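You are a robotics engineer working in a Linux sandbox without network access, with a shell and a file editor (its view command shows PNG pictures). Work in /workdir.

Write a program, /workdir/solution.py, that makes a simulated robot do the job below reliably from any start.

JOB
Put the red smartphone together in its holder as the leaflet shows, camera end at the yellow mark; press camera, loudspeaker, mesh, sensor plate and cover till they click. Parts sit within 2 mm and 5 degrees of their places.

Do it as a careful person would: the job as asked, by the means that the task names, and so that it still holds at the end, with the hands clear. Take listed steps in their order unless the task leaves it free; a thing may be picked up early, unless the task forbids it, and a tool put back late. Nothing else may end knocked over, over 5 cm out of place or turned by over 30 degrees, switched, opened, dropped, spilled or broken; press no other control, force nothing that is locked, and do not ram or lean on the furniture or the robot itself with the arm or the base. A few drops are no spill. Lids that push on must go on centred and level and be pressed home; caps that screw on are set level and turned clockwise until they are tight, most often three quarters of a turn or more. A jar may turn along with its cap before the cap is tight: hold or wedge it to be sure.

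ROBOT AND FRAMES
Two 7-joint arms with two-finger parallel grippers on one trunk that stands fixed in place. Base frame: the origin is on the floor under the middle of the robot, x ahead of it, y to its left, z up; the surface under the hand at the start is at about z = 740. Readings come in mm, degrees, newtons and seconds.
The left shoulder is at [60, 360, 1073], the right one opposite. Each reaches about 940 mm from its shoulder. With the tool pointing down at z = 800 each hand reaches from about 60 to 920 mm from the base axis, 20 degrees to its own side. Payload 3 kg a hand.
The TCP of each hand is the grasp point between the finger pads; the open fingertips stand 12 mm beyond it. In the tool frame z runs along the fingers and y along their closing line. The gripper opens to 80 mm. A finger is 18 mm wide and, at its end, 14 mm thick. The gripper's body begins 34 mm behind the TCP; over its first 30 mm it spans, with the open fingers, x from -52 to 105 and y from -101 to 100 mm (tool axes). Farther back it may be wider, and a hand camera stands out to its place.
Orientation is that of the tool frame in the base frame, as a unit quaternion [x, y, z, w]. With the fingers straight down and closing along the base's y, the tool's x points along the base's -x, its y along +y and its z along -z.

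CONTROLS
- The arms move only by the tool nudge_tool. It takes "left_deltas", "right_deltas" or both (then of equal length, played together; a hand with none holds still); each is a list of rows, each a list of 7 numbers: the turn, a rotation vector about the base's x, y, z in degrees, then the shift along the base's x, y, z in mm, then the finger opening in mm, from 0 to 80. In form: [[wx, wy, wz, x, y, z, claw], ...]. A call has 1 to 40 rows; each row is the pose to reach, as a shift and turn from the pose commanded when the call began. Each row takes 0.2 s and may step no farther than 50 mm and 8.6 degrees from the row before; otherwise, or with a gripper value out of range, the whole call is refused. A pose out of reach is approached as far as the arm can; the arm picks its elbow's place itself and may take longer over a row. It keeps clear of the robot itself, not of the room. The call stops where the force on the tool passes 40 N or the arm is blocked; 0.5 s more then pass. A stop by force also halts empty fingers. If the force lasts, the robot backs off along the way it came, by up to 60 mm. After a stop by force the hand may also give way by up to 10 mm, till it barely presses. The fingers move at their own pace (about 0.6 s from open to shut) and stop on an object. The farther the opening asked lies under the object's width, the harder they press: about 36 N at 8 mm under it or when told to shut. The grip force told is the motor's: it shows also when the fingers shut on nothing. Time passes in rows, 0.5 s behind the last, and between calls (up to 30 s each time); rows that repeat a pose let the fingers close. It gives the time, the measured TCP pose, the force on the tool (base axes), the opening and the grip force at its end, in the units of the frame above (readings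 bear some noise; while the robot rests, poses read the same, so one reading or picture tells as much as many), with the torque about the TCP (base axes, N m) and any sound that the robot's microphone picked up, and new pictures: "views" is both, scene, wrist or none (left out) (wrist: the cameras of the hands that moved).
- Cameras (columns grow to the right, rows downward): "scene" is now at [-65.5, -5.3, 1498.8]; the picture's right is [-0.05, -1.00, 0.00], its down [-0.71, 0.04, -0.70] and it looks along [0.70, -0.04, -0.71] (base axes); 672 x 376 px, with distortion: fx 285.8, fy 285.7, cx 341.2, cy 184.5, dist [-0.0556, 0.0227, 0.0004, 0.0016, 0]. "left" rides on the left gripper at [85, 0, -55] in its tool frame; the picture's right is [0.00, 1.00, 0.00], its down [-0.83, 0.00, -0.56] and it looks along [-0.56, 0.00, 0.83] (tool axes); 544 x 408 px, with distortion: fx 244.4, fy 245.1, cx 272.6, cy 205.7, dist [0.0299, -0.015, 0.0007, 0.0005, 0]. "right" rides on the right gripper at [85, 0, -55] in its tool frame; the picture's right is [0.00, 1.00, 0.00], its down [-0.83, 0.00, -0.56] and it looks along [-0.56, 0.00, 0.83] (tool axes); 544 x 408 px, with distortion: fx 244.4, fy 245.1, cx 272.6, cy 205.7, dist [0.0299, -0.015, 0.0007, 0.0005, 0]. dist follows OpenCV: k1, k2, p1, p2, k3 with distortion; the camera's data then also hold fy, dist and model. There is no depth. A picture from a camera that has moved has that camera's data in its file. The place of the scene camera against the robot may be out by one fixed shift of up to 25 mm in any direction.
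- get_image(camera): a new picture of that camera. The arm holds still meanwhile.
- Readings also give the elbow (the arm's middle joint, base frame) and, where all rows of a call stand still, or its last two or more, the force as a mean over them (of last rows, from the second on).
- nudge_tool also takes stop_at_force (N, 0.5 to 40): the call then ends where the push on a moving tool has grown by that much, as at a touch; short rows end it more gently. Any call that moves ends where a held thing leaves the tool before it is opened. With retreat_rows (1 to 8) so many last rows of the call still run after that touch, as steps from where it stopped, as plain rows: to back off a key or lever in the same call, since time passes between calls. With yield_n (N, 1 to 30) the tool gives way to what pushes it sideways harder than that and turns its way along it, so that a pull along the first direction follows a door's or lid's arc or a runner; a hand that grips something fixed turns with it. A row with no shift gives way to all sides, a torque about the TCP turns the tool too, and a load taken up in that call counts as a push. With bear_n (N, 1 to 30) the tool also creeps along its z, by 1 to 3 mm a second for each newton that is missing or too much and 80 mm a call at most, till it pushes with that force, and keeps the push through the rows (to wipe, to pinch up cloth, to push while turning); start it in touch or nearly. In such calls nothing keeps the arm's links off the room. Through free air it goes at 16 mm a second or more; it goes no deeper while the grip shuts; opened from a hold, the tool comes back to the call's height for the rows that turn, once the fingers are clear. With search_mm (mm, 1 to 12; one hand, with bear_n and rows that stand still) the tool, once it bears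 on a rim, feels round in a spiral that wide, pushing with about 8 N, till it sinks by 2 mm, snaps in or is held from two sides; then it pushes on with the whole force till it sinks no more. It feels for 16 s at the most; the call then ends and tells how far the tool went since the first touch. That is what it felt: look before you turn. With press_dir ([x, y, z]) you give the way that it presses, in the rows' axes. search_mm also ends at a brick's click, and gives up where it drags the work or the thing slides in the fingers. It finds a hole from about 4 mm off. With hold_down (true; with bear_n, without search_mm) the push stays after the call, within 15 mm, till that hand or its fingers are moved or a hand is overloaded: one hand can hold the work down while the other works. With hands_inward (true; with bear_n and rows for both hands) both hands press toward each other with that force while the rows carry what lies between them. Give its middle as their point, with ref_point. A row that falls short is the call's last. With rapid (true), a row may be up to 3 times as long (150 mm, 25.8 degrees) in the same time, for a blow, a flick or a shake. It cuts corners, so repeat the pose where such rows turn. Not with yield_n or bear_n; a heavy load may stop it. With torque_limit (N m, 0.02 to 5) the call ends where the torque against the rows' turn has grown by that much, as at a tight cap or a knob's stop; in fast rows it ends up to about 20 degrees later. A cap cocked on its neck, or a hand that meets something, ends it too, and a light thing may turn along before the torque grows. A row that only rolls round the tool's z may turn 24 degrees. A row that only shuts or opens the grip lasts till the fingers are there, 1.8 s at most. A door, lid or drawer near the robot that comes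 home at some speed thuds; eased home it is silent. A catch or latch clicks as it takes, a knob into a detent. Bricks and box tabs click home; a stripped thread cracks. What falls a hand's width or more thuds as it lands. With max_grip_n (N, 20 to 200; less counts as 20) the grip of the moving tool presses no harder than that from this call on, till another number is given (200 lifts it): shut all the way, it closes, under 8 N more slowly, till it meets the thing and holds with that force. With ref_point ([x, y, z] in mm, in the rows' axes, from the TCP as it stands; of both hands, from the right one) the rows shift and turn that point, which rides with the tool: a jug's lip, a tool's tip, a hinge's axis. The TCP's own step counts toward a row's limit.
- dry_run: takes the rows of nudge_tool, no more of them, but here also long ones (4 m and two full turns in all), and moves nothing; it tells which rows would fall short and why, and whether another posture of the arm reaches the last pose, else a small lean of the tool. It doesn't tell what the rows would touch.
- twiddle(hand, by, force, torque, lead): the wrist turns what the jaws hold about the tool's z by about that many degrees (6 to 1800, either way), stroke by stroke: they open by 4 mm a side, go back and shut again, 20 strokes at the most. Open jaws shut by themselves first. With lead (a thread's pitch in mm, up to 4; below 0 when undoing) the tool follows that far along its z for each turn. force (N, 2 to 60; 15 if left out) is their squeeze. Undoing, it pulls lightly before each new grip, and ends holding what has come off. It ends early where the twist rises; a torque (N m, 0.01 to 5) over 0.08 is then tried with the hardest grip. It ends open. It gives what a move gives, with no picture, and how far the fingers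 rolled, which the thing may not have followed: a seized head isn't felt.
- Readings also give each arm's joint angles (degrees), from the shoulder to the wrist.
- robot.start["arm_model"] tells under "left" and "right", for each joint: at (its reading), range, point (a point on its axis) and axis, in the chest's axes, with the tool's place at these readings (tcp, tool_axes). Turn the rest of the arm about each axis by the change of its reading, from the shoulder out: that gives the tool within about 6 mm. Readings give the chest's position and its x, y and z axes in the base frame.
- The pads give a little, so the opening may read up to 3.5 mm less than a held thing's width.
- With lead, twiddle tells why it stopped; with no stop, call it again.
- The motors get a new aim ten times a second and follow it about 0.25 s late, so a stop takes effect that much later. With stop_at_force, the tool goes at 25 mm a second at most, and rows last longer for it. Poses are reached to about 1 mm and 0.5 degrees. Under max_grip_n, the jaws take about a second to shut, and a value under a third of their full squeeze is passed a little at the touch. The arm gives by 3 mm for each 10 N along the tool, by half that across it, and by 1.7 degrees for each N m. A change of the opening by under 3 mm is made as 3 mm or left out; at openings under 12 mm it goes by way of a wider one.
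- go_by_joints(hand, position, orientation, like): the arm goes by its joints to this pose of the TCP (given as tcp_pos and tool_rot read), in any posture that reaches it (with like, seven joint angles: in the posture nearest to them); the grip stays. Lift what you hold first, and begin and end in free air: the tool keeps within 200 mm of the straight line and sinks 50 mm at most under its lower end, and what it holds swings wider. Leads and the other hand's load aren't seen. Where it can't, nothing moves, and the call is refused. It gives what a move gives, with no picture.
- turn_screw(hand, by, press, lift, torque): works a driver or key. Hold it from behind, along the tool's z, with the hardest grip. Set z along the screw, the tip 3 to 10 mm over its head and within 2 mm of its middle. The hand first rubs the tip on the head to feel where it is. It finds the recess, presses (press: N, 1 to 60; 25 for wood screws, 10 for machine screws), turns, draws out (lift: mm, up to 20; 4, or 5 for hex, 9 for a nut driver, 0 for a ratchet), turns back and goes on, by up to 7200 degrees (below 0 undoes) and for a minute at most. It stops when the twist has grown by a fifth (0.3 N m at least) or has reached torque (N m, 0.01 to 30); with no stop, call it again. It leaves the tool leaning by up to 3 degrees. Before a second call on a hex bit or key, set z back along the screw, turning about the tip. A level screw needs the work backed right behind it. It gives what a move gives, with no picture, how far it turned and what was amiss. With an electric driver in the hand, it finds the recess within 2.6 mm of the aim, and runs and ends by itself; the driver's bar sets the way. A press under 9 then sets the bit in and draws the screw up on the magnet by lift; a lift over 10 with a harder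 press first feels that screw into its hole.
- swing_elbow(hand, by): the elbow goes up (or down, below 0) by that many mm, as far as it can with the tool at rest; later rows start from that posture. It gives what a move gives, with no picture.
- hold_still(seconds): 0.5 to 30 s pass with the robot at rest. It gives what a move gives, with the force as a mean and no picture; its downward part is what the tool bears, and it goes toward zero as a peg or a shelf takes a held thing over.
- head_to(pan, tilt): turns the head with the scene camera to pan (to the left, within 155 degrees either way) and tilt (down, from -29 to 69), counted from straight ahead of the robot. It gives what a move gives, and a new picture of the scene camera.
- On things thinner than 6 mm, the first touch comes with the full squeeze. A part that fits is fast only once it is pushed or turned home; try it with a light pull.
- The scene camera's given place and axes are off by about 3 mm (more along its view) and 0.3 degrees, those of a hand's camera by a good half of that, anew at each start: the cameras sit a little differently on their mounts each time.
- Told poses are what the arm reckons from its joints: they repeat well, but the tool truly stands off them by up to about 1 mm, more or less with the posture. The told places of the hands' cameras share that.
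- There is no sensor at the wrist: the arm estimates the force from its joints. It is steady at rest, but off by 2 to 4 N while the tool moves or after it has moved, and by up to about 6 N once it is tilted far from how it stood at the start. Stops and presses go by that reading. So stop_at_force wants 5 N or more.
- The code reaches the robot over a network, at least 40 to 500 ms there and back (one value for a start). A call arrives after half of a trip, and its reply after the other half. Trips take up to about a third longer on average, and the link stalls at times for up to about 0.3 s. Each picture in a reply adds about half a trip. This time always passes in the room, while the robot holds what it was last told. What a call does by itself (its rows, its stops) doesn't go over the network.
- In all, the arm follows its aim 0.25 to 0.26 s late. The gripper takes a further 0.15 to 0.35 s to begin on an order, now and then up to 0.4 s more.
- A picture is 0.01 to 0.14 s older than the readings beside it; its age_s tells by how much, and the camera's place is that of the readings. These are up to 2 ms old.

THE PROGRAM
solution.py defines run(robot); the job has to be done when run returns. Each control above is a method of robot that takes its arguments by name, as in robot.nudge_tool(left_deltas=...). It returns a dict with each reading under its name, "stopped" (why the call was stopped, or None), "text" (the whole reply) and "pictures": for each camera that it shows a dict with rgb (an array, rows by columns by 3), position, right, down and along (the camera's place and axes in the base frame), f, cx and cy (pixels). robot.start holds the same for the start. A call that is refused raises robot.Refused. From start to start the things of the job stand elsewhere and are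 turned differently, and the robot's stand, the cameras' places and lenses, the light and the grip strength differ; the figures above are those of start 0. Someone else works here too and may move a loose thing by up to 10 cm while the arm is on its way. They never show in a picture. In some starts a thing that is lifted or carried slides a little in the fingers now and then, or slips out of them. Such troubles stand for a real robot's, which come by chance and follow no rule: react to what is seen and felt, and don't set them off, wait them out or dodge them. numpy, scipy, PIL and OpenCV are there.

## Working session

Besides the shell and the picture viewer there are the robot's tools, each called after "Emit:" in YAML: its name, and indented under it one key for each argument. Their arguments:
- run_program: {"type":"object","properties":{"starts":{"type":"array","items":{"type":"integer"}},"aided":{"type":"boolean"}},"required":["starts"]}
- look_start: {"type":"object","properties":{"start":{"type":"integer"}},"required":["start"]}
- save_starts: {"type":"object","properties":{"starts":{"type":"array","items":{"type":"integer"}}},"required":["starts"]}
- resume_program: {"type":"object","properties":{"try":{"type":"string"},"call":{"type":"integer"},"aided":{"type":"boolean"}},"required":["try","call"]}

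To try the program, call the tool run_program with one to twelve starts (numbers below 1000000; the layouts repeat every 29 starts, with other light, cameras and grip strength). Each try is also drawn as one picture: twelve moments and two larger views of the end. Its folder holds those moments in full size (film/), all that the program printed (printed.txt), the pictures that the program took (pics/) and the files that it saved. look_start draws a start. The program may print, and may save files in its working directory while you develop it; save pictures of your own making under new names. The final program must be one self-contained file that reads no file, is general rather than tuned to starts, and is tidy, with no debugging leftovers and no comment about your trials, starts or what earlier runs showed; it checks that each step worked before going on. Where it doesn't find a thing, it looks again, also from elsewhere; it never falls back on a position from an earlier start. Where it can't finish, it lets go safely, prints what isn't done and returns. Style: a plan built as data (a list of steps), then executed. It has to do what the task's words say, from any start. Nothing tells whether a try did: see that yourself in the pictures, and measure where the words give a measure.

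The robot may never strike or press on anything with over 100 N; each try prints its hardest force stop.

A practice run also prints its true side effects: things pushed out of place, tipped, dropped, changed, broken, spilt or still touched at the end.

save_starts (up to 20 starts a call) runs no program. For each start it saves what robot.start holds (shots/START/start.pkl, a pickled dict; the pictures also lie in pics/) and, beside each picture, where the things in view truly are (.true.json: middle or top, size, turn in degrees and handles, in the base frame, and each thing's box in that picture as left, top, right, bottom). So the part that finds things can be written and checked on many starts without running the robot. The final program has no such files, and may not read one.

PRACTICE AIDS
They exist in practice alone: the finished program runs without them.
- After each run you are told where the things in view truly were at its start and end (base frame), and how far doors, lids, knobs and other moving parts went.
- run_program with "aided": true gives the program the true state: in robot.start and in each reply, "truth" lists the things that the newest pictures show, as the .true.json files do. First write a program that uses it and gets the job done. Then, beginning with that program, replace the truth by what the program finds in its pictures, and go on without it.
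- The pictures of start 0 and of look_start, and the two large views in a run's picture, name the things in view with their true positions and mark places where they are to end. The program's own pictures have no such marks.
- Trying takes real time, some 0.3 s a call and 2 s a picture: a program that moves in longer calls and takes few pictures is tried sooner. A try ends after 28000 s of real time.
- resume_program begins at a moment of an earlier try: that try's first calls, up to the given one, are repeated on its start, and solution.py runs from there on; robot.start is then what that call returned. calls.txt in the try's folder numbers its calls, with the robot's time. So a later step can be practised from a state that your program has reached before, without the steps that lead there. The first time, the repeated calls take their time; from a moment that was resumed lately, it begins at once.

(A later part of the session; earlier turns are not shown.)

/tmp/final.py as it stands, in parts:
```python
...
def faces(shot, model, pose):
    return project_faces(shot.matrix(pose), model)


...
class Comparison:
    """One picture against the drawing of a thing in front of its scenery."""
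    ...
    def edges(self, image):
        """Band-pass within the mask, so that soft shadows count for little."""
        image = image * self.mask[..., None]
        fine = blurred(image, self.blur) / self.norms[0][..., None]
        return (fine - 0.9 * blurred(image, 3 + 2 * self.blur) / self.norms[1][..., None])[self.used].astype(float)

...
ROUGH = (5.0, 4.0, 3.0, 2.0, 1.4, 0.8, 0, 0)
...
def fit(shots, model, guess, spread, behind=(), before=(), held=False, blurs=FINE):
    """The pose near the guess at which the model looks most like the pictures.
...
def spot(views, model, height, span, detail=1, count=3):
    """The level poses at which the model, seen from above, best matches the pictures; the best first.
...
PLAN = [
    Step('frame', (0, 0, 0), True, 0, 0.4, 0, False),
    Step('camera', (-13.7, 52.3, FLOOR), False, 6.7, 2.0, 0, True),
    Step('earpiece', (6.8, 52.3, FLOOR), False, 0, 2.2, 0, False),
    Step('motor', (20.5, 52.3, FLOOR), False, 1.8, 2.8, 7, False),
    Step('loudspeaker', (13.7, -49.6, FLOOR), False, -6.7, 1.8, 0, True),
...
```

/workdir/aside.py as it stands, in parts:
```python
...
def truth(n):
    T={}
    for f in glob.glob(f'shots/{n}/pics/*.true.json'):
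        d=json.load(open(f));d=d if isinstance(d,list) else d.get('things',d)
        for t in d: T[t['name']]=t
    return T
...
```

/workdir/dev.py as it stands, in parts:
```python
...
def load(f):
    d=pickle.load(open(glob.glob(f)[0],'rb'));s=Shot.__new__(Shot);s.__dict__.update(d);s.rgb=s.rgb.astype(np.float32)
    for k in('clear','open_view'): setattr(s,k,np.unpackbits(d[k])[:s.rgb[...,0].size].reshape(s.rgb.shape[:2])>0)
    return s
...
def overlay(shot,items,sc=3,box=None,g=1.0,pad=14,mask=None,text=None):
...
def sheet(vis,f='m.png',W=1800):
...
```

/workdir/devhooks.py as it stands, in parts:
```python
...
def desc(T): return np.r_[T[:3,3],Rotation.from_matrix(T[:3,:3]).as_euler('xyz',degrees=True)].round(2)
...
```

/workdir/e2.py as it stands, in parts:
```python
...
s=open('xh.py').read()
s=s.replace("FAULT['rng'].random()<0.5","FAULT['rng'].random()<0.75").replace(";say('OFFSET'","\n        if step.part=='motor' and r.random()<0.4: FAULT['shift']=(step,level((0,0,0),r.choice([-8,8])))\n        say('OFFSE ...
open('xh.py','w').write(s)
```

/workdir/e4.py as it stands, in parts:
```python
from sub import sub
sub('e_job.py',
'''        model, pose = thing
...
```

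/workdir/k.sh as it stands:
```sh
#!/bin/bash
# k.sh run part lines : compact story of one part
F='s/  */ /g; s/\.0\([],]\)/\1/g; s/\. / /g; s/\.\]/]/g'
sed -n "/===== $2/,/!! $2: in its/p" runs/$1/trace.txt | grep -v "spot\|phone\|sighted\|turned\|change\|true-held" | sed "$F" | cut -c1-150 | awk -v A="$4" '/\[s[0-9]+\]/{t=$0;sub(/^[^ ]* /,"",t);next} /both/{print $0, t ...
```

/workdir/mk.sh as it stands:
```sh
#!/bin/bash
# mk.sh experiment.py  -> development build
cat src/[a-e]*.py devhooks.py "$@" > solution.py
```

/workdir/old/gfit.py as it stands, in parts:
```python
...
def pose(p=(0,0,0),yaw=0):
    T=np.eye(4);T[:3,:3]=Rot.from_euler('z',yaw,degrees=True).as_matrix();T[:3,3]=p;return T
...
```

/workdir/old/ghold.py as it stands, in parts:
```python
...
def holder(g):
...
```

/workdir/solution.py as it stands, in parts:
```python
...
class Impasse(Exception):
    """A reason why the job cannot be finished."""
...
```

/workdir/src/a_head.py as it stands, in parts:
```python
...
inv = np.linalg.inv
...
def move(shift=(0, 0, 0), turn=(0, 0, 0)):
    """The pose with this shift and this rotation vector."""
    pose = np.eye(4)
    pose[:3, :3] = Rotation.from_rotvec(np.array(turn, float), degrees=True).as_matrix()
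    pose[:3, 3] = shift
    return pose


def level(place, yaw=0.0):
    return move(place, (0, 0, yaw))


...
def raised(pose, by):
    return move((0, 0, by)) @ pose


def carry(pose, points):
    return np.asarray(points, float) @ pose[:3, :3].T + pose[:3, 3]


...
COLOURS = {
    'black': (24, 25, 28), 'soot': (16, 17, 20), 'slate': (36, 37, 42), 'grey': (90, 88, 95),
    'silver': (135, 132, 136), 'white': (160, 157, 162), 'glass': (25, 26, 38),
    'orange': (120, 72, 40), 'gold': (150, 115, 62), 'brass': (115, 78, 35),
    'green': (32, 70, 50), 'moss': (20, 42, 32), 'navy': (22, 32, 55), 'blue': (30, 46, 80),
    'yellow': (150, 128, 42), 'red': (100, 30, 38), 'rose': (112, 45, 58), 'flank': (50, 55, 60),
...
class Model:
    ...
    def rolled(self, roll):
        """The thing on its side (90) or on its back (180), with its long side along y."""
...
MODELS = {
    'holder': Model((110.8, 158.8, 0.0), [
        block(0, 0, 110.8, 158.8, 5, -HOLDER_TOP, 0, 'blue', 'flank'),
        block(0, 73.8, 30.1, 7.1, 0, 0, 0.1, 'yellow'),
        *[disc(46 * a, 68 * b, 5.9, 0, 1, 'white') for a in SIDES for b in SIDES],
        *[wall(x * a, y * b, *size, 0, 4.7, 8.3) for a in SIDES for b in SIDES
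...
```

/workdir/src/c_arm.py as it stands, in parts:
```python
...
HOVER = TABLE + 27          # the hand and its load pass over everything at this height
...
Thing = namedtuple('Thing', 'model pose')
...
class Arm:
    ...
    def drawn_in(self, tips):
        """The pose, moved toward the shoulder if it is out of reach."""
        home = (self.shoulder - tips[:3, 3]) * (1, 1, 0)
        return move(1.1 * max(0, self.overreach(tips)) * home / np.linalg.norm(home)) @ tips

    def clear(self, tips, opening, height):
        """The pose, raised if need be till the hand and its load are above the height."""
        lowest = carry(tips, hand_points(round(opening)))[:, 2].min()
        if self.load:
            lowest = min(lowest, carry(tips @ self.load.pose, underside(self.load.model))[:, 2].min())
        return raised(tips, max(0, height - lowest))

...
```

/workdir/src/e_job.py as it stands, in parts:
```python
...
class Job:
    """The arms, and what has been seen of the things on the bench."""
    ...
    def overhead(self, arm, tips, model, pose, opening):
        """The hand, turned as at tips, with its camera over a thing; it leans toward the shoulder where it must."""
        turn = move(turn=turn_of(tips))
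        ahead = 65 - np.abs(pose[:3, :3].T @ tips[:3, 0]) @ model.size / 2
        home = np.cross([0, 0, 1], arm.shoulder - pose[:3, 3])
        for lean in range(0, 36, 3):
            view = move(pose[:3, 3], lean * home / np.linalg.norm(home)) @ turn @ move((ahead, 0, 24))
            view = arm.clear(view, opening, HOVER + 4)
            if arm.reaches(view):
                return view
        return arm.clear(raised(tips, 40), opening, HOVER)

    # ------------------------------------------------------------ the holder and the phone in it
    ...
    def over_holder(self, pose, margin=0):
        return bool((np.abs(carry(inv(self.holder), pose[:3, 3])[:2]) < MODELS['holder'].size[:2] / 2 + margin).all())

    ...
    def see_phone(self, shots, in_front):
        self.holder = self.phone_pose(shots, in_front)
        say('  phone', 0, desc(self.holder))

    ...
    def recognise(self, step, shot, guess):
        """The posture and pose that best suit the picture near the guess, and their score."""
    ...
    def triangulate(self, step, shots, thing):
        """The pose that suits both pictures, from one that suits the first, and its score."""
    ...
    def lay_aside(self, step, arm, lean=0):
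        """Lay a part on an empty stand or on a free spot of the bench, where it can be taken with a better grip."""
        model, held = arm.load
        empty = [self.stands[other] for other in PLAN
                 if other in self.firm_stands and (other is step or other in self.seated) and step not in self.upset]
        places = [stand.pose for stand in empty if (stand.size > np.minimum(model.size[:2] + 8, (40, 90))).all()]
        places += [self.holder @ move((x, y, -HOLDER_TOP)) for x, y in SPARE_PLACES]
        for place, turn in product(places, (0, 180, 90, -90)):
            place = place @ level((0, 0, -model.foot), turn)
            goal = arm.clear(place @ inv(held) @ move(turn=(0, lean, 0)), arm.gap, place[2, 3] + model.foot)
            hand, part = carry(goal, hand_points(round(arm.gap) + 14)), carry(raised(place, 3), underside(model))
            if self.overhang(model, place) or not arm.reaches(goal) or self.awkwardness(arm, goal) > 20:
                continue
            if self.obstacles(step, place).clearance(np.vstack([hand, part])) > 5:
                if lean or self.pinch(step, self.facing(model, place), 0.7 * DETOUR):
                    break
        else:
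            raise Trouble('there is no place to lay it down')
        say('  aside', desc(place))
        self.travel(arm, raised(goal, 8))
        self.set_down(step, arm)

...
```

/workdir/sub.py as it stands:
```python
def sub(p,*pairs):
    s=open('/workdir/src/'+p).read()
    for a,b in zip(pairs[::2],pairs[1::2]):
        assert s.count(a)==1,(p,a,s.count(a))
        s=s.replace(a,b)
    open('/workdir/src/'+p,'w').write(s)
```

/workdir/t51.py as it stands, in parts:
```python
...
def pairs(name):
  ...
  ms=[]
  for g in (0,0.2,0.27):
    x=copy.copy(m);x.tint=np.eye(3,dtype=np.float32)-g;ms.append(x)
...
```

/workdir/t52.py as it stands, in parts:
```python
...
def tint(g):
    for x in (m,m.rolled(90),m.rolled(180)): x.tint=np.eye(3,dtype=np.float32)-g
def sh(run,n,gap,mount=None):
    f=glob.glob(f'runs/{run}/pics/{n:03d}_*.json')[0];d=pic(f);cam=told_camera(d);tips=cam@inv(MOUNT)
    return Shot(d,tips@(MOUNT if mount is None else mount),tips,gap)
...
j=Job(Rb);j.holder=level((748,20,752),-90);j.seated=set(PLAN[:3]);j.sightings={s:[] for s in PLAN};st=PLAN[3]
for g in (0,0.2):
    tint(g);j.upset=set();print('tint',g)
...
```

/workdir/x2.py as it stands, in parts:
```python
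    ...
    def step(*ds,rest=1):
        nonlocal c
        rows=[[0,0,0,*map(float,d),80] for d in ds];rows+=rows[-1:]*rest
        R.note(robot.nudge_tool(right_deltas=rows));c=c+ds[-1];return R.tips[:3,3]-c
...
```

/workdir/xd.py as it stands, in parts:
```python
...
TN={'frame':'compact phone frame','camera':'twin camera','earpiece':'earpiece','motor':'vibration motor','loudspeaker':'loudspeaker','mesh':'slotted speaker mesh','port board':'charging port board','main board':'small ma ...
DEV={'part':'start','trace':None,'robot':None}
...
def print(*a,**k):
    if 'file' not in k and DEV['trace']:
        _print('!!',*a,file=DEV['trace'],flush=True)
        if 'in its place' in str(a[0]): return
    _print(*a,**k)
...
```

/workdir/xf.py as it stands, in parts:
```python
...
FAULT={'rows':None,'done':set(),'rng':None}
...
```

```bash
cd /workdir && cat > t53.py <<'E'
import glob,re
for f in sorted(glob.glob('runs/0*/trace.txt')):
    part='';out={}
    for l in open(f):
        if '=====' in l: part=l.split('=====')[1].split('real')[0].strip()
        if part in('motor',) and '[s' in l and '([' in l:
            t=eval(l.split(']',1)[1]);n=re.findall(r'\[s(\d+)\]',l)[0]
            if t[2]>60 and glob.glob(f'{f[:-10]}/s{n}_*'): out.setdefault((part,t[2],tuple(t[0])),[]).append(n)
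    for k,v in out.items(): print(f[5:-10],k,v[:8])
E
python t53.py | head -30; cat xf.py | head -40; cat xh.py | head -30
```

```text
026_start17 ('motor', 180, (626.0, -29.0, 747.0)) ['142', '143', '144', '145', '146', '147', '148', '149']
026_start7 ('motor', 180, (626.0, -32.0, 742.0)) ['047', '048', '049']
028_start86 ('motor', 152, (776.0, 5.0, 745.0)) ['042', '043', '044', '045', '046', '047', '048', '049']
028_start86 ('motor', 180, (606.0, -75.0, 742.0)) ['057', '058', '059', '060']
035_start112 ('motor', 180, (627.0, -29.0, 742.0)) ['045', '046', '047', '048', '049', '050', '051', '052']
037_start143 ('motor', 180, (780.0, -74.0, 754.0)) ['048', '049']

# ---- fault injection: every part is dropped once on its way
FAULT={'rows':None,'done':set(),'rng':None}
_pick=Job.pick
def pick(self,step,pose,grip):
    _pick(self,step,pose,grip)
    if FAULT['rng'] is None: FAULT['rng']=np.random.default_rng(int(abs(self.robot.start['left_tcp_pos'][0]*1000+self.robot.start['right_tcp_pos'][1]*10))+SEED)
    if step.part not in FAULT['done']: FAULT['done'].add(step.part);FAULT['rows']=int(FAULT['rng'].integers(1,19))
Job.pick=pick
SEED=6
def nudge_tool(s,**kw):
    call=Logged.__getattr__(s,'nudge_tool');side='left' if 'left_deltas' in kw else 'right';rows=kw[side+'_deltas']
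    if rows[-1][6]>0: FAULT['rows']=None
    if FAULT['rows'] is None: return call(**kw)
    k=FAULT['rows']
    if k>=len(rows): FAULT['rows']-=len(rows);return call(**kw)
    FAULT['rows']=None
    rows=[list(r) for r in (rows+[rows[-1]]*4)[:k+4]]
    for r in rows[k:]: r[6]=min(80,max(DEV['gap']+8,14))
    kw[side+'_deltas']=rows;kw.pop('views',None)
    o=call(**kw);o['stopped']='stopped in row 0: the held thing left the tool'
    say('DROP at',o[side+'_tcp_pos']);return o
Logged.nudge_tool=nudge_tool
_note=Arm.note
def note(self,reply):
    _note(self,reply)
    if getattr(self,'load',None): DEV['gap']=self.gap
Arm.note=note
_do2=Job.do
def do(self,step):
    try: _do2(self,step)
    except Impasse as e:
        t=DEV['robot'].truth.get(TN[step.part]);print('FAILED',e,t['centre'],t['yaw'],t['tilt'])
        if step is PLAN[0]: raise
Job.do=do
Job.look_over=lambda self: None

# ---- fault injection: every inner part is first let go beside its place
FAULT={'done':set(),'rng':None,'shift':None,'blind':set()}
_place=Job.place
_seat=Job.seat
def place(self,step,grip):
    if FAULT['rng'] is None: FAULT['rng']=np.random.default_rng(int(abs(self.robot.start['left_tcp_pos'][0]*1000+self.robot.start['right_tcp_pos'][1]*10)));FAULT['late']=FAULT['rng'].random()<0.75;print('late',FAULT['late'])
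    if step not in FAULT['done'] and step not in (FRAME,COVER):
        FAULT['done'].add(step);r=FAULT['rng'];a=r.uniform(0,2*np.pi)
        if step.part in('earpiece','motor'): a=r.choice([0,np.pi,np.pi/2])+r.normal()*0.3
        FAULT['shift']=(step,level((2.8*np.cos(a),2.8*np.sin(a),1.2),r.normal()*3))
        if step.part=='motor' and r.random()<0.4: FAULT['shift']=(step,level((0,0,0),r.choice([-8,8])))
        say('OFFSET',desc(FAULT['shift'][1]))
        if FAULT['late'] and step.part in ('earpiece','motor','port board'): FAULT['blind'].add(step)
    try: _place(self,step,grip)
    finally: FAULT['shift']=None
    self.last_seen[step]=Thing(MODELS[step.part],self.seat(step))
def seat(self,step):
    s=FAULT['shift'];return _seat(self,step)@s[1] if s and s[0] is step else _seat(self,step)
_sits=Job.sits
def sits(self,step,thing):
    r=_sits(self,step,thing)
    if step in FAULT['blind']: FAULT['blind'].remove(step);say('BLIND',r);return True
    return r
Job.place=place;Job.seat=seat;Job.sits=sits
```

```bash
cd /workdir && cat > t54.py <<'E'
from dev import *
import t51,re
m=MODELS['motor'];o=m.rolled(180)
def get(r,n):
    s=load(f'runs/{r}/s{n}_*')
    if not hasattr(s,'mats'): s.mats=np.zeros(s.clear.shape,np.float32)
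    return s
def locate(s,c):
    h=c[2]-2.5;L=spot([(s,np.array(c[:2]))],m,h,8,detail=2,count=1)
    return fit([s],o,L[0].pose@level((0,0,0),90*(abs(o.size[0]-m.size[0])>.1)),[3,3,1,4,4,8],blurs=ROUGH)
def ring(s,pose,model=m):
    c=Comparison(s,model,pose,[],[],False,0.5)
    if c.pixels<80: return np.nan
    names,layers=c.layers(pose);basis=c.edges(layers);seen=c.edges(s.rgb[c.box[1]:c.box[1]+c.box[3],c.box[0]:c.box[0]+c.box[2]])
    col=np.linalg.solve(basis.T@basis+0.01*np.eye(basis.shape[1]),basis.T@seen)
    g,b=col[names.index('gold')],col[names.index('brass')]
    return (g-b)/np.abs(g).sum()*3
V=[];rows=[]
for r,ns,c in (('026_start17',['142','143','144'],(626,-29,747)),('026_start7',['047','048','049'],(626,-32,742)),('028_start86',['057','058','059'],(606,-75,742)),('035_start112',['045','046','047','048'],(627,-29,742)),('037_start143',['048','049'],(780,-74,754))):
    for n in ns:
        s=get(r,n);f=locate(s,c)
        if f.score>0.35:
            p=f.pose@level((0,0,0),90*(abs(o.size[0]-m.size[0])>.1));print('BACK',r,n,round(f.score,2),ring(s,p));V.append(overlay(s,[(o,f.pose)],sc=3,text='back',pad=8))
A=[]
for r,n,_,B,sc,t,H in t51.pairs('motor'):
    if (np.abs(carry(inv(H),B[:3,3])[:2])<(70,110)).all(): continue
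    ss=[get(r,k) for k in n];p=fit(ss,m,B,[2,2,2,8,8,5]).pose
    v=[ring(s,fit([s],m,p,[1,1,0,0,0,0],blurs=(0.8,0)).pose) for s in ss];A.append(v)
    if np.linalg.norm(v,axis=1).min()<0.2 and len(V)<34: print('UP',r,n,*v);V+=[overlay(s,[],box=tuple(np.r_[np.vstack([q for _,q in faces(s,m,p)]).min(0)-8,np.vstack([q for _,q in faces(s,m,p)]).max(0)+8].astype(int)),sc=3,text='up') for s in ss]
A=np.array(A);print(np.percentile(A[:,0],[0,10,50],axis=0),np.percentile(A[:,1],[0,10,50],axis=0))
sheet(V,W=1650)
E
python t54.py | sed 's/  */ /g'
```

```text
BACK 026_start17 142 0.44 [-0.01 0.01 0.02]
BACK 026_start17 144 0.74 [-0.1 -0.01 0.11]
BACK 026_start7 047 0.47 [-0. 0. 0.01]
BACK 026_start7 048 0.73 [-0.02 -0.01 0. ]
BACK 026_start7 049 0.72 [0.01 0.04 0.07]
BACK 028_start86 057 0.61 [-0.02 -0.01 0.01]
BACK 028_start86 058 0.67 [-0.02 0.02 0.06]
BACK 028_start86 059 0.63 [0. 0.01 0.02]
BACK 035_start112 045 0.59 [-0.01 -0. 0. ]
BACK 035_start112 047 0.43 [-0.01 0. 0.01]
BACK 035_start112 048 0.74 [-0.06 0.03 0.13]
BACK 037_start143 048 0.91 [0. 0. 0.01]
BACK 037_start143 049 0.81 [0.04 0.06 0.1 ]
[[-0.3 0.01 0.17]
 [-0.13 0.11 0.21]
 [ 0.01 0.21 0.27]] [[0.1 0.24 0.23]
 [0.24 0.36 0.34]
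 [0.35 0.46 0.45]]
```

View /workdir/m.png

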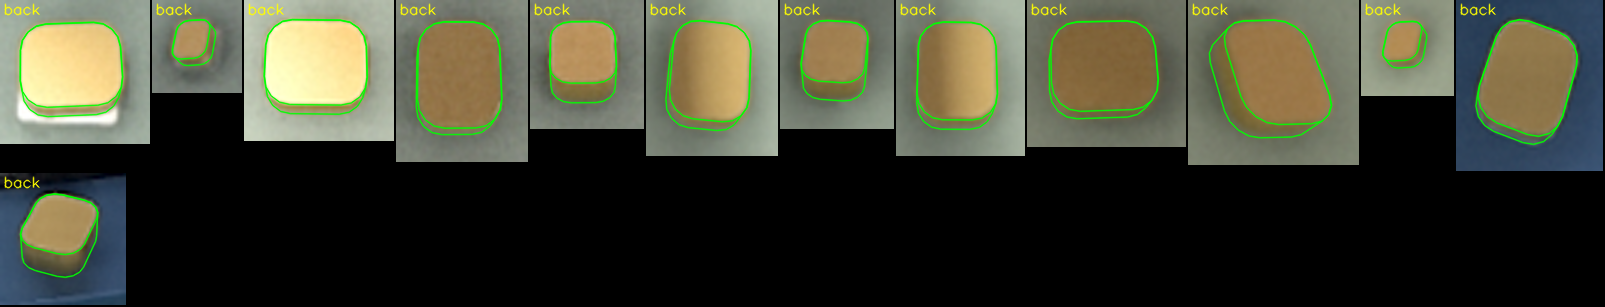

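```bash
cd /workdir && grep -n "brass" src/*.py | cut -c1-140; cat > t55.py <<'E'
from t54h import *
class Rb: start=pickle.load(open('shots/0/start.pkl','rb'))
j=Job(Rb);j.holder=level((1748,20,752),-90);j.sightings={s:[] for s in PLAN};st=PLAN[3];j.upset={st}
q=level((0,0,0),90*(abs(o.size[0]-m.size[0])>.1));C=[]
for r,ns,c in (('026_start7',['047','048'],(626,-32,742)),('026_start7',['049','048'],(626,-32,742)),('028_start86',['057','058'],(606,-75,742)),('028_start86',['059','060'],(606,-75,742)),('035_start112',['045','048'],(627,-29,742)),('035_start112',['047','048'],(627,-29,742)),('037_start143',['048','049'],(780,-74,754))):
    ss=[get(r,n) for n in ns];C.append((180,ss,locate(ss[0],c).pose@q))
for r,n,_,B,sc,t,H in t51.pairs('motor'):
    if not (np.abs(carry(inv(H),B[:3,3])[:2])<(70,110)).all(): C.append((0,[get(r,k) for k in n],B))
log=[]
import builtins
def say(*w):
    if 'turned' in w[0]: log.append(w[5]-w[3])
Job.triangulate.__globals__['say']=say
for g,br in ((0,(115,78,35)),(0.2,(115,78,35)),(0.2,(146,92,34)),(0.2,(140,88,32)),(0.2,(135,84,30))):
    COLOURS['brass']=br
    for x in (m,o,m.rolled(90)): x.tint=np.eye(3,dtype=np.float32)-g
    D={0:[],180:[]}
    for roll,ss,p in C:
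        log.clear();j.triangulate(st,ss,Thing(m,p));j.triangulate(st,ss,Thing(o,p@q));D[roll].append((log[0],-log[1]))
    print(g,br,'upright: lowest margins',np.sort(D[0],axis=0)[[0,1,2,20]].T.round(3).tolist(),'\n     back: highest',np.sort(D[180],axis=0)[[-1,-2,-3,0]].T.round(3).tolist(),flush=True)
E
sed -n 1,9p t54.py > t54h.py; python t55.py
```

```text
src/a_head.py:79:    'orange': (120, 72, 40), 'gold': (150, 115, 62), 'brass': (115, 78, 35),
src/a_head.py:191:        disc(0, 0, 7.2, 5, 5, 'brass'), disc(0, 0, 5.8, 5, 5, 'gold')], True, gloss=0.6),Traceback (most recent call last):
  File "/workdir/t55.py", line 6, in <module>
    ss=[get(r,n) for n in ns];C.append((180,ss,locate(ss[0],c).pose@q))
                                               ^^^^^^^^^^^^^^^^^^^^
AttributeError: 'NoneType' object has no attribute 'pose'
```

```bash
cd /workdir && sed -n 1,10p t54.py > t54h.py; tail -2 t54h.py | cut -c1-80; python t55.py
```

```text
    h=c[2]-2.5;L=spot([(s,np.array(c[:2]))],m,h,8,detail=2,count=1)
    return fit([s],o,L[0].pose@level((0,0,0),90*(abs(o.size[0]-m.size[0])>.1)),[
0 (115, 78, 35) upright: lowest margins [[-0.031, -0.012, -0.007, 0.032], [-0.164, -0.121, -0.108, -0.041]] 
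     back: highest [[-0.045, -0.102, -0.108, -0.141], [0.142, 0.133, 0.119, 0.044]]
0.2 (115, 78, 35) upright: lowest margins [[-0.023, -0.012, -0.011, 0.002], [-0.05, -0.037, -0.035, -0.006]] 
     back: highest [[-0.019, -0.02, -0.028, -0.044], [0.044, 0.034, 0.03, 0.013]]
0.2 (146, 92, 34) upright: lowest margins [[0.009, 0.01, 0.01, 0.017], [-0.045, -0.043, -0.038, -0.017]] 
     back: highest [[-0.004, -0.013, -0.015, -0.032], [0.032, 0.02, 0.017, -0.003]]
0.2 (140, 88, 32) upright: lowest margins [[0.01, 0.012, 0.012, 0.018], [-0.048, -0.041, -0.038, -0.018]] 
     back: highest [[-0.005, -0.013, -0.016, -0.032], [0.033, 0.021, 0.018, -0.002]]
0.2 (135, 84, 30) upright: lowest margins [[0.01, 0.01, 0.012, 0.017], [-0.049, -0.046, -0.045, -0.018]] 
     back: highest [[-0.007, -0.015, -0.018, -0.035], [0.036, 0.024, 0.02, 0.001]]
```

```bash
cd /workdir && sed -i 's/(log\[0\],-log\[1\])/(min(log[:2]),-min(log[2:]))/; s/for g,br in .*:$/for g,br in ((0,(115,78,35)),(0.2,(140,88,32))):/' t55.py && python t55.py && python - <<'E'
from sub import sub
sub('a_head.py',"'brass': (115, 78, 35)","'brass': (140, 88, 32)")
E
sed -i 's/for g in (0,0.2):/for g in (0.2,):/; /^print(.upright minus/,$d' t52.py; cat >> t52.py <<'E'
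for a,b in ((185,186),):
    a,b=sh(run,a,43,M['right']),sh(run,b,43,M['right']);sc,th=j.recognise(st,a,Thing(m,level((623,13,741),90)));sc,th=j.triangulate(st,[a,b],th);print(sc,th.model.roll,desc(th.pose))
E
python t52.py | sed 's/  */ /g; s/\.0\([],]\)/\1/g'; sed -i 's/for g in (0,0.2,0.27)/for g in (0,0.2)/' t51.py; python t51.py | sed 's/  */ /g' | tail -9
```

```text
0 (115, 78, 35) upright: lowest margins [[-0.031, -0.013, -0.007, 0.032], [-0.035, -0.017, -0.014, 0.031]] 
     back: highest [[-0.045, -0.103, -0.111, -0.142], [-0.047, -0.106, -0.111, -0.142]]
0.2 (140, 88, 32) upright: lowest margins [[0.01, 0.011, 0.012, 0.018], [0.008, 0.008, 0.009, 0.016]] 
     back: highest [[-0.005, -0.013, -0.017, -0.033], [-0.013, -0.018, -0.02, -0.03]]
tint 0.2
 111 0.86 [ 603.9 -185.57 750. 0.7 -2.78 -96.83]
 both 0.74 [ 602.87 -189.43 745.67 0.23 -5.38 -97.56]
 129 0.56 (0, [623, 16, 740, 3, -6, 90])
 140 0.57 (0, [622, 16, 742, 5, 1, 88])
 142 0.57 (0, [622, 16, 744, 3, -2, 89])
 166 0.66 (0, [623, 15, 741, 2, -3, 91])
 171 0.64 (0, [623, 15, 741, 4, -3, 90])
 174 0.6 (0, [624, 16, 741, 2, -4, 90])
 184 0.63 (0, [623, 15, 741, 1, -2, 91])
 185 0.61 (0, [625, 17, 744, -3, -2, 91])
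 143 0.5 (0, [815, 13, 752, -7, 18, -9])
 147 0.4 (0, [810, 22, 761, -23, 23, -24])
 150 0.13 (0, [817, 10, 752, -11, -23, -169])
 151 0.47 (0, [820, -215, 742, 4, 6, 0])
 152 0.23 (0, [826, 19, 735, 15, 18, 12])
 175 0 None
 176 0 None
 179 0.31 (0, [822, 9, 745, -9, 16, -9])
 180 0.48 (0, [715, 19, 773, -2, -35, 92])
0.6120949647849153 0 [623.57 15.34 740.6 -0.47 -0.15 89.42]
stand 29
 mean [0.78 0.76 0.59 0.18 2.3 0.63] min sc [0.71 0.51] p90 [0.88 0.92 4.08 1.13]
 mean [0.87 0.83 0.59 0.13 2.96 0.76] min sc [0.83 0.63] p90 [0.94 0.87 4.84 1.46]
ground 15
 mean [0.62 0.68 0.75 0.16 2.91 0.96] min sc [0.2 0.42] p90 [1.11 1.26 4.31 1.53]
 mean [0.78 0.76 0.74 0.1 2.94 0.92] min sc [0.63 0.63] p90 [1.12 1.07 4.26 1.93]
phone 50
 mean [0.74 0.64 0.82 0.49 1.35 0.76] min sc [0.53 0.44] p90 [1.43 1.63 2.26 1.59]
 mean [0.72 0.64 0.82 0.48 1.38 0.64] min sc [0.47 0.39] p90 [1.41 1.65 2.54 1.33]
```

```bash
cd /workdir && python - <<'E'
from sub import sub
sub('e_job.py','''        return arm.clear(raised(tips, 40), opening, HOVER)
''','''        aside = move((0, np.copysign(50, carry(inv(tips), arm.shoulder)[1]), 0))    # else a view from another side
        return arm.drawn_in(arm.clear(raised(tips, 40) @ aside, opening, HOVER))
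''','''        for place, turn in product(places, (0, 180, 90, -90)):
''','''        # A part that looks the same both ways round is best kept the way that it was laid out.
        for place, turn in sorted(product(places, (0, 180, 90, -90)), key=lambda way: model.symmetric and way[1] != 0):
''')
E
cat > t56.py <<'E'
exec(open('t52.py').read().split('for g in (0.2,)')[0])
j.upset={st};T={'main board':(811,-197,-92),'battery':(801,-114,-96),'sensor plate':(758,-193,-96),'port board':(706,-190,-97)}
for s in PLAN:
    if s.part in T: j.sightings[s]=[level((*T[s.part][:2],750),T[s.part][2])]
for n,p in ((143,(790,30)),(147,(765,45)),(150,(770,0)),(151,(811,-215)),(152,(800,0)),(176,(741,0)),(179,(800,30)),(180,(707,15)),(181,(690,15))):
    side='left' if glob.glob(f'runs/{run}/pics/{n:03d}_left.json') else 'right';s=sh(run,n,43,M[side]);out=[]
    for g,br in ((0,(115,78,35)),(0.2,(140,88,32))):
        tint(g);COLOURS['brass']=br;j.holder=level((748,20,752),-90);th=Thing(m,level((*p,753),90))
        if j.over_holder(th.pose): j.see_phone([s],[th]);j.see_phone([s],[th])
        sc,th=j.recognise(st,s,th);out.append((round(float(sc),2),th and (th.model.roll,desc(th.pose).round().astype(int).tolist())))
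    print(n,*out)
E
python t56.py
```

```text
143 (0.0, None) (0.0, None)
147 (0.0, None) (0.0, None)
150 (0.0, None) (0.0, None)
151 (0.0, None) (0.0, None)
152 (0.0, None) (0.0, None)
176 (0.0, None) (0.0, None)
179 (0.0, None) (0.0, None)
180 (0.0, None) (0.0, None)
181 (0.55, (0, [626, 17, 746, -5, -4, 93])) (0.56, (0, [624, 16, 743, -3, -4, 93]))
```

```bash
cd /workdir && cat > xm.py <<'E'

# ---- only the motor is dropped; stop after it. Start 177: the fallback view is used throughout, no drop
FAULT['done']|={s.part for s in PLAN if s.part!='motor'}
_over=Job.overhead
def fallback_only(job): return abs(job.holder[1,3]-70)<10
def overhead(self,arm,tips,model,pose,opening):
    if fallback_only(self):
        FAULT['done'].add('motor')
        if not self.over_holder(pose):
            keep_=arm.reaches;arm.reaches=lambda t:False
            try: return _over(self,arm,tips,model,pose,opening)
            finally: del arm.reaches
    return _over(self,arm,tips,model,pose,opening)
Job.overhead=overhead
_do3=Job.do
def do(self,step):
    if step.part=='loudspeaker' and not fallback_only(self):
        t=DEV['robot'].truth.get(TN['motor']);raise Impasse(f"test ends {t['centre']} {t['yaw']} {t['tilt']}")
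    _do3(self,step)
Job.do=do
E
./mk.sh xd.py xf.py xm.py && python -c "import ast;ast.parse(open('solution.py').read())"
```

```text
(no output)
```

Emit:
run_program:
  starts: [179,177,174,173,181,176]
  aided: true

```text
start 179: the program ran to its end; ended at 197 s after 80 calls; force stops 0; side effects: none; picture: runs/047_start179/film.png
truly, at the start (base frame, mm): compact phone frame middle [705.0, 225.0, 752.0], turned -102.0 degrees; earpiece middle [654.0, -187.0, 752.0], turned -91.0 degrees; vibration motor middle [604.0, -184.0, 752.0], turned -97.0 degrees; charging port board middle [706.0, -190.0, 752.0], turned -97.0 degrees; small main board middle [811.0, -197.0, 752.0], turned -92.0 degrees; compact battery middle [801.0, -114.0, 753.0], turned -96.0 degrees; twin camera middle [727.0, -109.0, 753.0], turned -98.0 degrees; loudspeaker middle [671.0, -106.0, 752.0], turned -91.0 degrees; slotted speaker mesh middle [615.0, -102.0, 751.0], turned -94.0 degrees; fingerprint sensor plate middle [758.0, -193.0, 750.0], turned -96.0 degrees; compact back cover middle [616.0, 129.0, 747.0], turned -174.0 degrees; new small screen middle [640.0, -320.0, 752.0], turned -90.0 degrees; parts mat middle [728.0, -320.0, 745.0], turned -90.0 degrees; keypad middle [712.0, -455.0, 762.0], turned -90.0 degrees; front cover middle [738.0, -455.0, 760.0], turned -90.0 degrees; parts mat middle [708.0, -150.0, 745.0], turned -94.0 degrees
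truly, at the end (base frame, mm): compact phone frame middle [748.0, 20.0, 754.0], turned -90.0 degrees; earpiece middle [800.0, 13.0, 758.0], turned -90.0 degrees; vibration motor middle [800.0, 0.0, 758.0], turned -90.0 degrees; charging port board middle [706.0, -190.0, 752.0], turned -97.0 degrees; small main board middle [811.0, -197.0, 752.0], turned -92.0 degrees; compact battery middle [801.0, -114.0, 753.0], turned -96.0 degrees; twin camera middle [800.0, 34.0, 759.0], turned -90.0 degrees; loudspeaker middle [671.0, -106.0, 752.0], turned -91.0 degrees; slotted speaker mesh middle [615.0, -102.0, 751.0], turned -94.0 degrees; fingerprint sensor plate middle [758.0, -193.0, 750.0], turned -96.0 degrees; compact back cover middle [616.0, 129.0, 747.0], turned -174.0 degrees; new small screen middle [640.0, -320.0, 752.0], turned -90.0 degrees; keypad middle [712.0, -455.0, 762.0], turned -90.0 degrees; front cover middle [738.0, -455.0, 760.0], turned -90.0 degrees; cracked small screen middle [764.0, -455.0, 760.0], turned -90.0 degrees; parts mat middle [728.0, -320.0, 745.0], turned -90.0 degrees
motor: the left arm stopped in row 0: the held thing left the tool; trying again
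Stopped: test ends [800.0, 0.0, 758.0] -90.0 0. Not done: loudspeaker, mesh, port board, main board, sensor plate, battery, cover.
calls 80 real 141

start 177: the program ran to its end; ended at 568 s after 235 calls; force stops 0; side effects: none; picture: runs/047_start177/film.png
truly, at the start (base frame, mm): compact phone frame middle [664.0, 277.0, 752.0], turned -89.0 degrees; earpiece middle [612.0, -148.0, 752.0], turned -87.0 degrees; vibration motor middle [562.0, -147.0, 752.0], turned -93.0 degrees; charging port board middle [664.0, -148.0, 752.0], turned -93.0 degrees; small main board middle [770.0, -149.0, 752.0], turned -88.0 degrees; compact battery middle [755.0, -67.0, 753.0], turned -92.0 degrees; twin camera middle [681.0, -66.0, 753.0], turned -94.0 degrees; loudspeaker middle [625.0, -66.0, 752.0], turned -87.0 degrees; slotted speaker mesh middle [569.0, -65.0, 751.0], turned -90.0 degrees; fingerprint sensor plate middle [716.0, -149.0, 750.0], turned -92.0 degrees; compact back cover middle [598.0, 49.0, 745.0], turned 88.0 degrees; new small screen middle [640.0, -270.0, 752.0], turned -90.0 degrees; parts mat middle [664.0, -108.0, 745.0], turned -90.0 degrees; parts mat middle [728.0, -270.0, 745.0], turned -90.0 degrees; parts mat middle [663.0, 233.0, 745.0], turned -91.0 degrees; keypad middle [712.0, -405.0, 762.0], turned -90.0 degrees
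truly, at the end (base frame, mm): compact phone frame middle [748.0, 70.0, 754.0], turned -90.0 degrees; compact back cover middle [748.0, 70.0, 759.0], turned -90.0 degrees; keypad middle [712.0, -405.0, 762.0], turned -90.0 degrees; new small screen middle [640.0, -270.0, 752.0], turned -90.0 degrees; front cover middle [738.0, -405.0, 760.0], turned -90.0 degrees; cracked small screen middle [764.0, -405.0, 760.0], turned -90.0 degrees; red scrap tray middle [738.0, -535.0, 751.0], turned -90.0 degrees; parts mat middle [663.0, 233.0, 745.0], turned -91.0 degrees; parts mat middle [728.0, -270.0, 745.0], turned -90.0 degrees; parts mat middle [664.0, -108.0, 745.0], turned -90.0 degrees
calls 235 real 376

start 174: the program ran to its end; ended at 252 s after 95 calls; force stops 0; side effects: none; picture: runs/047_start174/film.png
truly, at the start (base frame, mm): compact phone frame middle [814.0, 185.0, 752.0], turned -95.0 degrees; earpiece middle [643.0, -254.0, 752.0], turned -87.0 degrees; vibration motor middle [593.0, -254.0, 752.0], turned -93.0 degrees; charging port board middle [695.0, -254.0, 752.0], turned -93.0 degrees; small main board middle [801.0, -255.0, 752.0], turned -88.0 degrees; compact battery middle [785.0, -173.0, 753.0], turned -92.0 degrees; twin camera middle [711.0, -172.0, 753.0], turned -94.0 degrees; loudspeaker middle [655.0, -172.0, 752.0], turned -87.0 degrees; slotted speaker mesh middle [599.0, -172.0, 751.0], turned -90.0 degrees; fingerprint sensor plate middle [747.0, -255.0, 750.0], turned -92.0 degrees; compact back cover middle [630.0, 78.0, 745.0], turned 35.0 degrees; new small screen middle [640.0, -370.0, 752.0], turned -90.0 degrees; parts mat middle [728.0, -370.0, 745.0], turned -90.0 degrees; parts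 mat middle [695.0, -214.0, 745.0], turned -90.0 degrees; keypad middle [712.0, -505.0, 762.0], turned -90.0 degrees; front cover middle [738.0, -505.0, 760.0], turned -90.0 degrees
truly, at the end (base frame, mm): compact phone frame middle [748.0, -30.0, 754.0], turned -90.0 degrees; earpiece middle [800.0, -37.0, 758.0], turned -89.0 degrees; vibration motor middle [799.0, -51.0, 758.0], turned -88.0 degrees; charging port board middle [688.0, -271.0, 752.0], turned -94.0 degrees; small main board middle [794.0, -271.0, 752.0], turned -88.0 degrees; compact battery middle [779.0, -191.0, 753.0], turned -93.0 degrees; twin camera middle [800.0, -17.0, 759.0], turned -90.0 degrees; loudspeaker middle [649.0, -189.0, 752.0], turned -88.0 degrees; slotted speaker mesh middle [594.0, -188.0, 751.0], turned -91.0 degrees; fingerprint sensor plate middle [740.0, -271.0, 750.0], turned -93.0 degrees; compact back cover middle [630.0, 78.0, 745.0], turned 35.0 degrees; new small screen middle [640.0, -370.0, 752.0], turned -90.0 degrees; keypad middle [712.0, -505.0, 762.0], turned -90.0 degrees; front cover middle [738.0, -505.0, 760.0], turned -90.0 degrees; parts mat middle [728.0, -370.0, 745.0], turned -90.0 degrees; cracked small screen middle [764.0, -505.0, 760.0], turned -90.0 degrees
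motor: the right arm stopped in row 0: the held thing left the tool; trying again
Stopped: test ends [799.0, -51.0, 758.0] -88.0 0. Not done: loudspeaker, mesh, port board, main board, sensor plate, battery, cover.
calls 95 real 181

start 173: the program ran to its end; ended at 210 s after 91 calls; force stops 0; side effects: none; picture: runs/047_start173/film.png
truly, at the start (base frame, mm): compact phone frame middle [526.0, 131.0, 752.0], turned -50.0 degrees; earpiece middle [759.0, -178.0, 752.0], turned -45.0 degrees; vibration motor middle [722.0, -211.0, 752.0], turned -51.0 degrees; charging port board middle [797.0, -143.0, 752.0], turned -51.0 degrees; small main board middle [876.0, -72.0, 752.0], turned -46.0 degrees; compact battery middle [809.0, -22.0, 753.0], turned -50.0 degrees; twin camera middle [754.0, -71.0, 753.0], turned -52.0 degrees; loudspeaker middle [713.0, -109.0, 752.0], turned -45.0 degrees; slotted speaker mesh middle [671.0, -147.0, 751.0], turned -48.0 degrees; fingerprint sensor plate middle [836.0, -108.0, 750.0], turned -50.0 degrees; compact back cover middle [531.0, -8.0, 747.0], turned 123.0 degrees; parts mat middle [553.0, 97.0, 745.0], turned -52.0 degrees; leaflet middle [913.0, 225.0, 873.0], turned -34.0 degrees; new small screen middle [856.0, -304.0, 752.0], turned -45.0 degrees
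truly, at the end (base frame, mm): compact phone frame middle [691.0, 13.0, 754.0], turned -45.0 degrees; vibration motor middle [743.0, 36.0, 758.0], turned -46.0 degrees; charging port board middle [797.0, -143.0, 752.0], turned -51.0 degrees; small main board middle [876.0, -72.0, 752.0], turned -46.0 degrees; compact battery middle [809.0, -22.0, 753.0], turned -50.0 degrees; twin camera middle [719.0, 60.0, 759.0], turned -46.0 degrees; loudspeaker middle [713.0, -109.0, 752.0], turned -45.0 degrees; slotted speaker mesh middle [671.0, -147.0, 751.0], turned -48.0 degrees; fingerprint sensor plate middle [836.0, -108.0, 750.0], turned -50.0 degrees; compact back cover middle [531.0, -8.0, 747.0], turned 123.0 degrees; parts mat middle [553.0, 97.0, 745.0], turned -52.0 degrees; new small screen middle [856.0, -304.0, 752.0], turned -45.0 degrees
motor: the right arm stopped in row 0: the held thing left the tool; trying again
Stopped: test ends [743.0, 36.0, 758.0] -46.0 0. Not done: loudspeaker, mesh, port board, main board, sensor plate, battery, cover.
calls 91 real 156

start 181: the program ran to its end; ended at 326 s after 144 calls; force stops 0; side effects: none; picture: runs/047_start181/film.png
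truly, at the start (base frame, mm): compact phone frame middle [733.0, 173.0, 752.0], turned -84.0 degrees; earpiece middle [683.0, -241.0, 752.0], turned -79.0 degrees; vibration motor middle [633.0, -248.0, 752.0], turned -85.0 degrees; charging port board middle [734.0, -234.0, 752.0], turned -85.0 degrees; small main board middle [839.0, -220.0, 752.0], turned -80.0 degrees; compact battery middle [812.0, -141.0, 753.0], turned -84.0 degrees; twin camera middle [739.0, -151.0, 753.0], turned -86.0 degrees; loudspeaker middle [684.0, -158.0, 752.0], turned -79.0 degrees; slotted speaker mesh middle [628.0, -166.0, 751.0], turned -82.0 degrees; fingerprint sensor plate middle [786.0, -227.0, 750.0], turned -84.0 degrees; compact back cover middle [619.0, 57.0, 747.0], turned 126.0 degrees; new small screen middle [640.0, -370.0, 752.0], turned -90.0 degrees; parts mat middle [728.0, -370.0, 745.0], turned -90.0 degrees; keypad middle [712.0, -505.0, 762.0], turned -90.0 degrees; front cover middle [738.0, -505.0, 760.0], turned -90.0 degrees; cracked small screen middle [764.0, -505.0, 760.0], turned -90.0 degrees
truly, at the end (base frame, mm): compact phone frame middle [748.0, -30.0, 754.0], turned -90.0 degrees; earpiece middle [800.0, -37.0, 758.0], turned -91.0 degrees; vibration motor middle [800.0, -50.0, 758.0], turned -90.0 degrees; charging port board middle [735.0, -234.0, 752.0], turned -85.0 degrees; small main board middle [840.0, -220.0, 752.0], turned -80.0 degrees; compact battery middle [813.0, -141.0, 753.0], turned -84.0 degrees; twin camera middle [800.0, -17.0, 759.0], turned -90.0 degrees; loudspeaker middle [684.0, -158.0, 752.0], turned -79.0 degrees; slotted speaker mesh middle [629.0, -165.0, 751.0], turned -82.0 degrees; fingerprint sensor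 plate middle [786.0, -227.0, 750.0], turned -84.0 degrees; compact back cover middle [618.0, 57.0, 747.0], turned 126.0 degrees; new small screen middle [640.0, -370.0, 752.0], turned -90.0 degrees; keypad middle [712.0, -505.0, 762.0], turned -90.0 degrees; front cover middle [738.0, -505.0, 760.0], turned -90.0 degrees; parts mat middle [728.0, -370.0, 745.0], turned -90.0 degrees; cracked small screen middle [764.0, -505.0, 760.0], turned -90.0 degrees
frame: the left arm stopped in row 6 (left hand): the held thing left the tool; trying again
motor: the right arm stopped in row 0: the held thing left the tool; trying again
Stopped: test ends [800.0, -50.0, 758.0] -90.0 0. Not done: loudspeaker, mesh, port board, main board, sensor plate, battery, cover.
calls 144 real 212

start 176: the program ran to its end; ended at 196 s after 88 calls; force stops 0; side effects: none; picture: runs/047_start176/film.png
truly, at the start (base frame, mm): compact phone frame middle [715.0, 166.0, 752.0], turned -83.0 degrees; earpiece middle [680.0, -224.0, 752.0], turned -85.0 degrees; vibration motor middle [630.0, -226.0, 752.0], turned -91.0 degrees; charging port board middle [732.0, -222.0, 752.0], turned -91.0 degrees; small main board middle [838.0, -217.0, 752.0], turned -86.0 degrees; compact battery middle [819.0, -136.0, 753.0], turned -90.0 degrees; twin camera middle [745.0, -139.0, 753.0], turned -92.0 degrees; loudspeaker middle [689.0, -141.0, 752.0], turned -85.0 degrees; slotted speaker mesh middle [633.0, -144.0, 751.0], turned -88.0 degrees; fingerprint sensor plate middle [784.0, -219.0, 750.0], turned -90.0 degrees; compact back cover middle [873.0, 94.0, 745.0], turned 12.0 degrees; parts mat middle [718.0, 123.0, 745.0], turned -85.0 degrees; new small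 screen middle [640.0, -370.0, 752.0], turned -90.0 degrees; parts mat middle [731.0, -182.0, 745.0], turned -88.0 degrees; parts mat middle [728.0, -370.0, 745.0], turned -90.0 degrees
truly, at the end (base frame, mm): compact phone frame middle [748.0, -30.0, 754.0], turned -90.0 degrees; earpiece middle [800.0, -37.0, 758.0], turned -89.0 degrees; vibration motor middle [801.0, -51.0, 758.0], turned -90.0 degrees; charging port board middle [732.0, -222.0, 752.0], turned -91.0 degrees; small main board middle [838.0, -217.0, 752.0], turned -86.0 degrees; compact battery middle [819.0, -136.0, 753.0], turned -90.0 degrees; twin camera middle [800.0, -17.0, 759.0], turned -91.0 degrees; loudspeaker middle [689.0, -141.0, 752.0], turned -85.0 degrees; slotted speaker mesh middle [633.0, -144.0, 751.0], turned -88.0 degrees; fingerprint sensor plate middle [784.0, -219.0, 750.0], turned -90.0 degrees; compact back cover middle [863.0, 164.0, 745.0], turned 12.0 degrees; new small screen middle [640.0, -370.0, 752.0], turned -90.0 degrees; keypad middle [712.0, -505.0, 762.0], turned -90.0 degrees; parts mat middle [728.0, -370.0, 745.0], turned -90.0 degrees; front cover middle [738.0, -505.0, 760.0], turned -90.0 degrees; cracked small screen middle [764.0, -505.0, 760.0], turned -90.0 degrees
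Stopped: test ends [801.0, -51.0, 758.0] -90.0 0. Not done: loudspeaker, mesh, port board, main board, sensor plate, battery, cover.
calls 88 real 144
```

```bash
cd /workdir && ./k.sh 047_start174 motor 30; echo ---; ./k.sh 047_start179 motor 4; echo ---; for p in camera earpiece motor loudspeaker mesh "port board" "main board" "sensor plate" battery frame cover; do ./k.sh 047_start177 "$p" 2 | tail -1 | cut -c1-150; done
```

```text
#73 ===== motor real 134
#75 both 0 [ 592.96 -252.78 749.96 3.28 -5.52 87.41] 0.82 lift [0.5 0.36] [s033] ([593, -254, 752], -93, 0, [750, 755])
#77 at grip right [ 1.8 0 2.8 0 0 180 ] 0 27 7 [-0.12 -0.21 0.26 -0.09 0.24 0.08]
#78 gap 11.9
#78 held [ 0 0.17 -0.07 0 0.73 0 ] 0.53
#80 DROP at [798.6, -51.4, 779.3]
!! motor: the right arm stopped in row 0: the held thing left the tool; trying again
#85 both 0 [798.94 -49.98 756.55 2.39 -2.87 70.24] 0.76 lift [0.26 0.27] [s037] ([800, -50, 758], -108, 5, [755, 761])
#85 stroke right [-57.52 -86.64 0 ] [ -2.96 8.2 6.22 0 -8 109.82]
#88 stroked None [ -2.27 3.51 -23.75 0.21 -0.49 -0.14]
#94 both 0 [799.57 -50.53 755.75 1.53 2.06 -87.87] 0.75 lift [0.19 0.17] [s041] ([799, -51, 758], -88, 0, [755, 760])
#94 SITS? [-0.06 -0.41 -0.17 1.5 2.08 1.66] proud 0.19
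!! motor: in its place
---
#66 ===== motor real 120
#68 both 0 [ 603.65 -184.85 749.3 2.4 -2.65 -95.57] 0.75 lift [0.24 0.27] [s033] ([604, -184, 752], -97, 0, [750, 755])
#70 at grip left [ 1.8 0 3.26 0 -5 -0 ] 0 27 9 [ 0.1 0.2 -0.09 0.08 -0.13 -0.24]
#71 gap 11.9
---
#32 both 0 [681.12 -65.88 751.43 0.88 0.01 -94.24] 0.83 lift [0 0.1] [s021] ([681, -66, 753], -94, 0, [750, 757])
#52 both 0 [ 612.54 -147.72 750.84 -0.12 -1.23 -87.63] 0.8 lift [0.12 0.01] [s027] ([612, -148, 752], -87, 0, [750, 755])
#65 both 0 [ 562.48 -147.37 750.56 1.2 -2.62 -92.96] 0.83 lift [0.24 0.13] [s033] ([562, -147, 752], -93, 0, [750, 755])
#95 both 0 [625.03 -65.7 750.79 0.58 0.69 -87.03] 0.81 lift [0.15 0.09] [s050] ([625, -66, 752], -87, 0, [750, 755])
#117 both 0 [569.23 -65.76 750.14 0.98 0.67 -90.18] 0.77 lift [0.12 0.05] [s056] ([569, -65, 751], -90, 0, [750, 753])
#137 both 0 [ 663.77 -148.43 750.29 0.79 -0.18 -94.02] 0.75 lift [0.04 0.13] [s062] ([664, -148, 752], -93, 0, [750, 754])
#150 both 0 [ 770.23 -149.12 751.27 0.81 -1.19 -87.96] 0.71 lift [0.5 0.16] [s068] ([770, -149, 752], -88, 0, [750, 754])
#170 both 0 [ 715.77 -148.64 750.57 -0.8 0.9 -91.89] 0.68 lift [0.4 0.15] [s074] ([716, -149, 750], -92, 0, [748, 753])
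#197 both 0 [754.72 -66.93 749.83 0.24 -0.24 -92.62] 0.7 lift [0.11 0.12] [s080] ([755, -67, 753], -92, 0, [750, 756])
#19 both 0 [664.2 277.17 750.62 0.09 0.05 -88.71] 0.76 lift [0.03 0.1 ] [s015] ([664, 277, 752], -89, 0, [750, 755])
#214 both 0 [598.49 48.56 740.33 -0.25 0.06 88.39] 0.67 lift [0.03 0.27] [s086] ([598, 49, 745], 88, 0, [740, 750])
```

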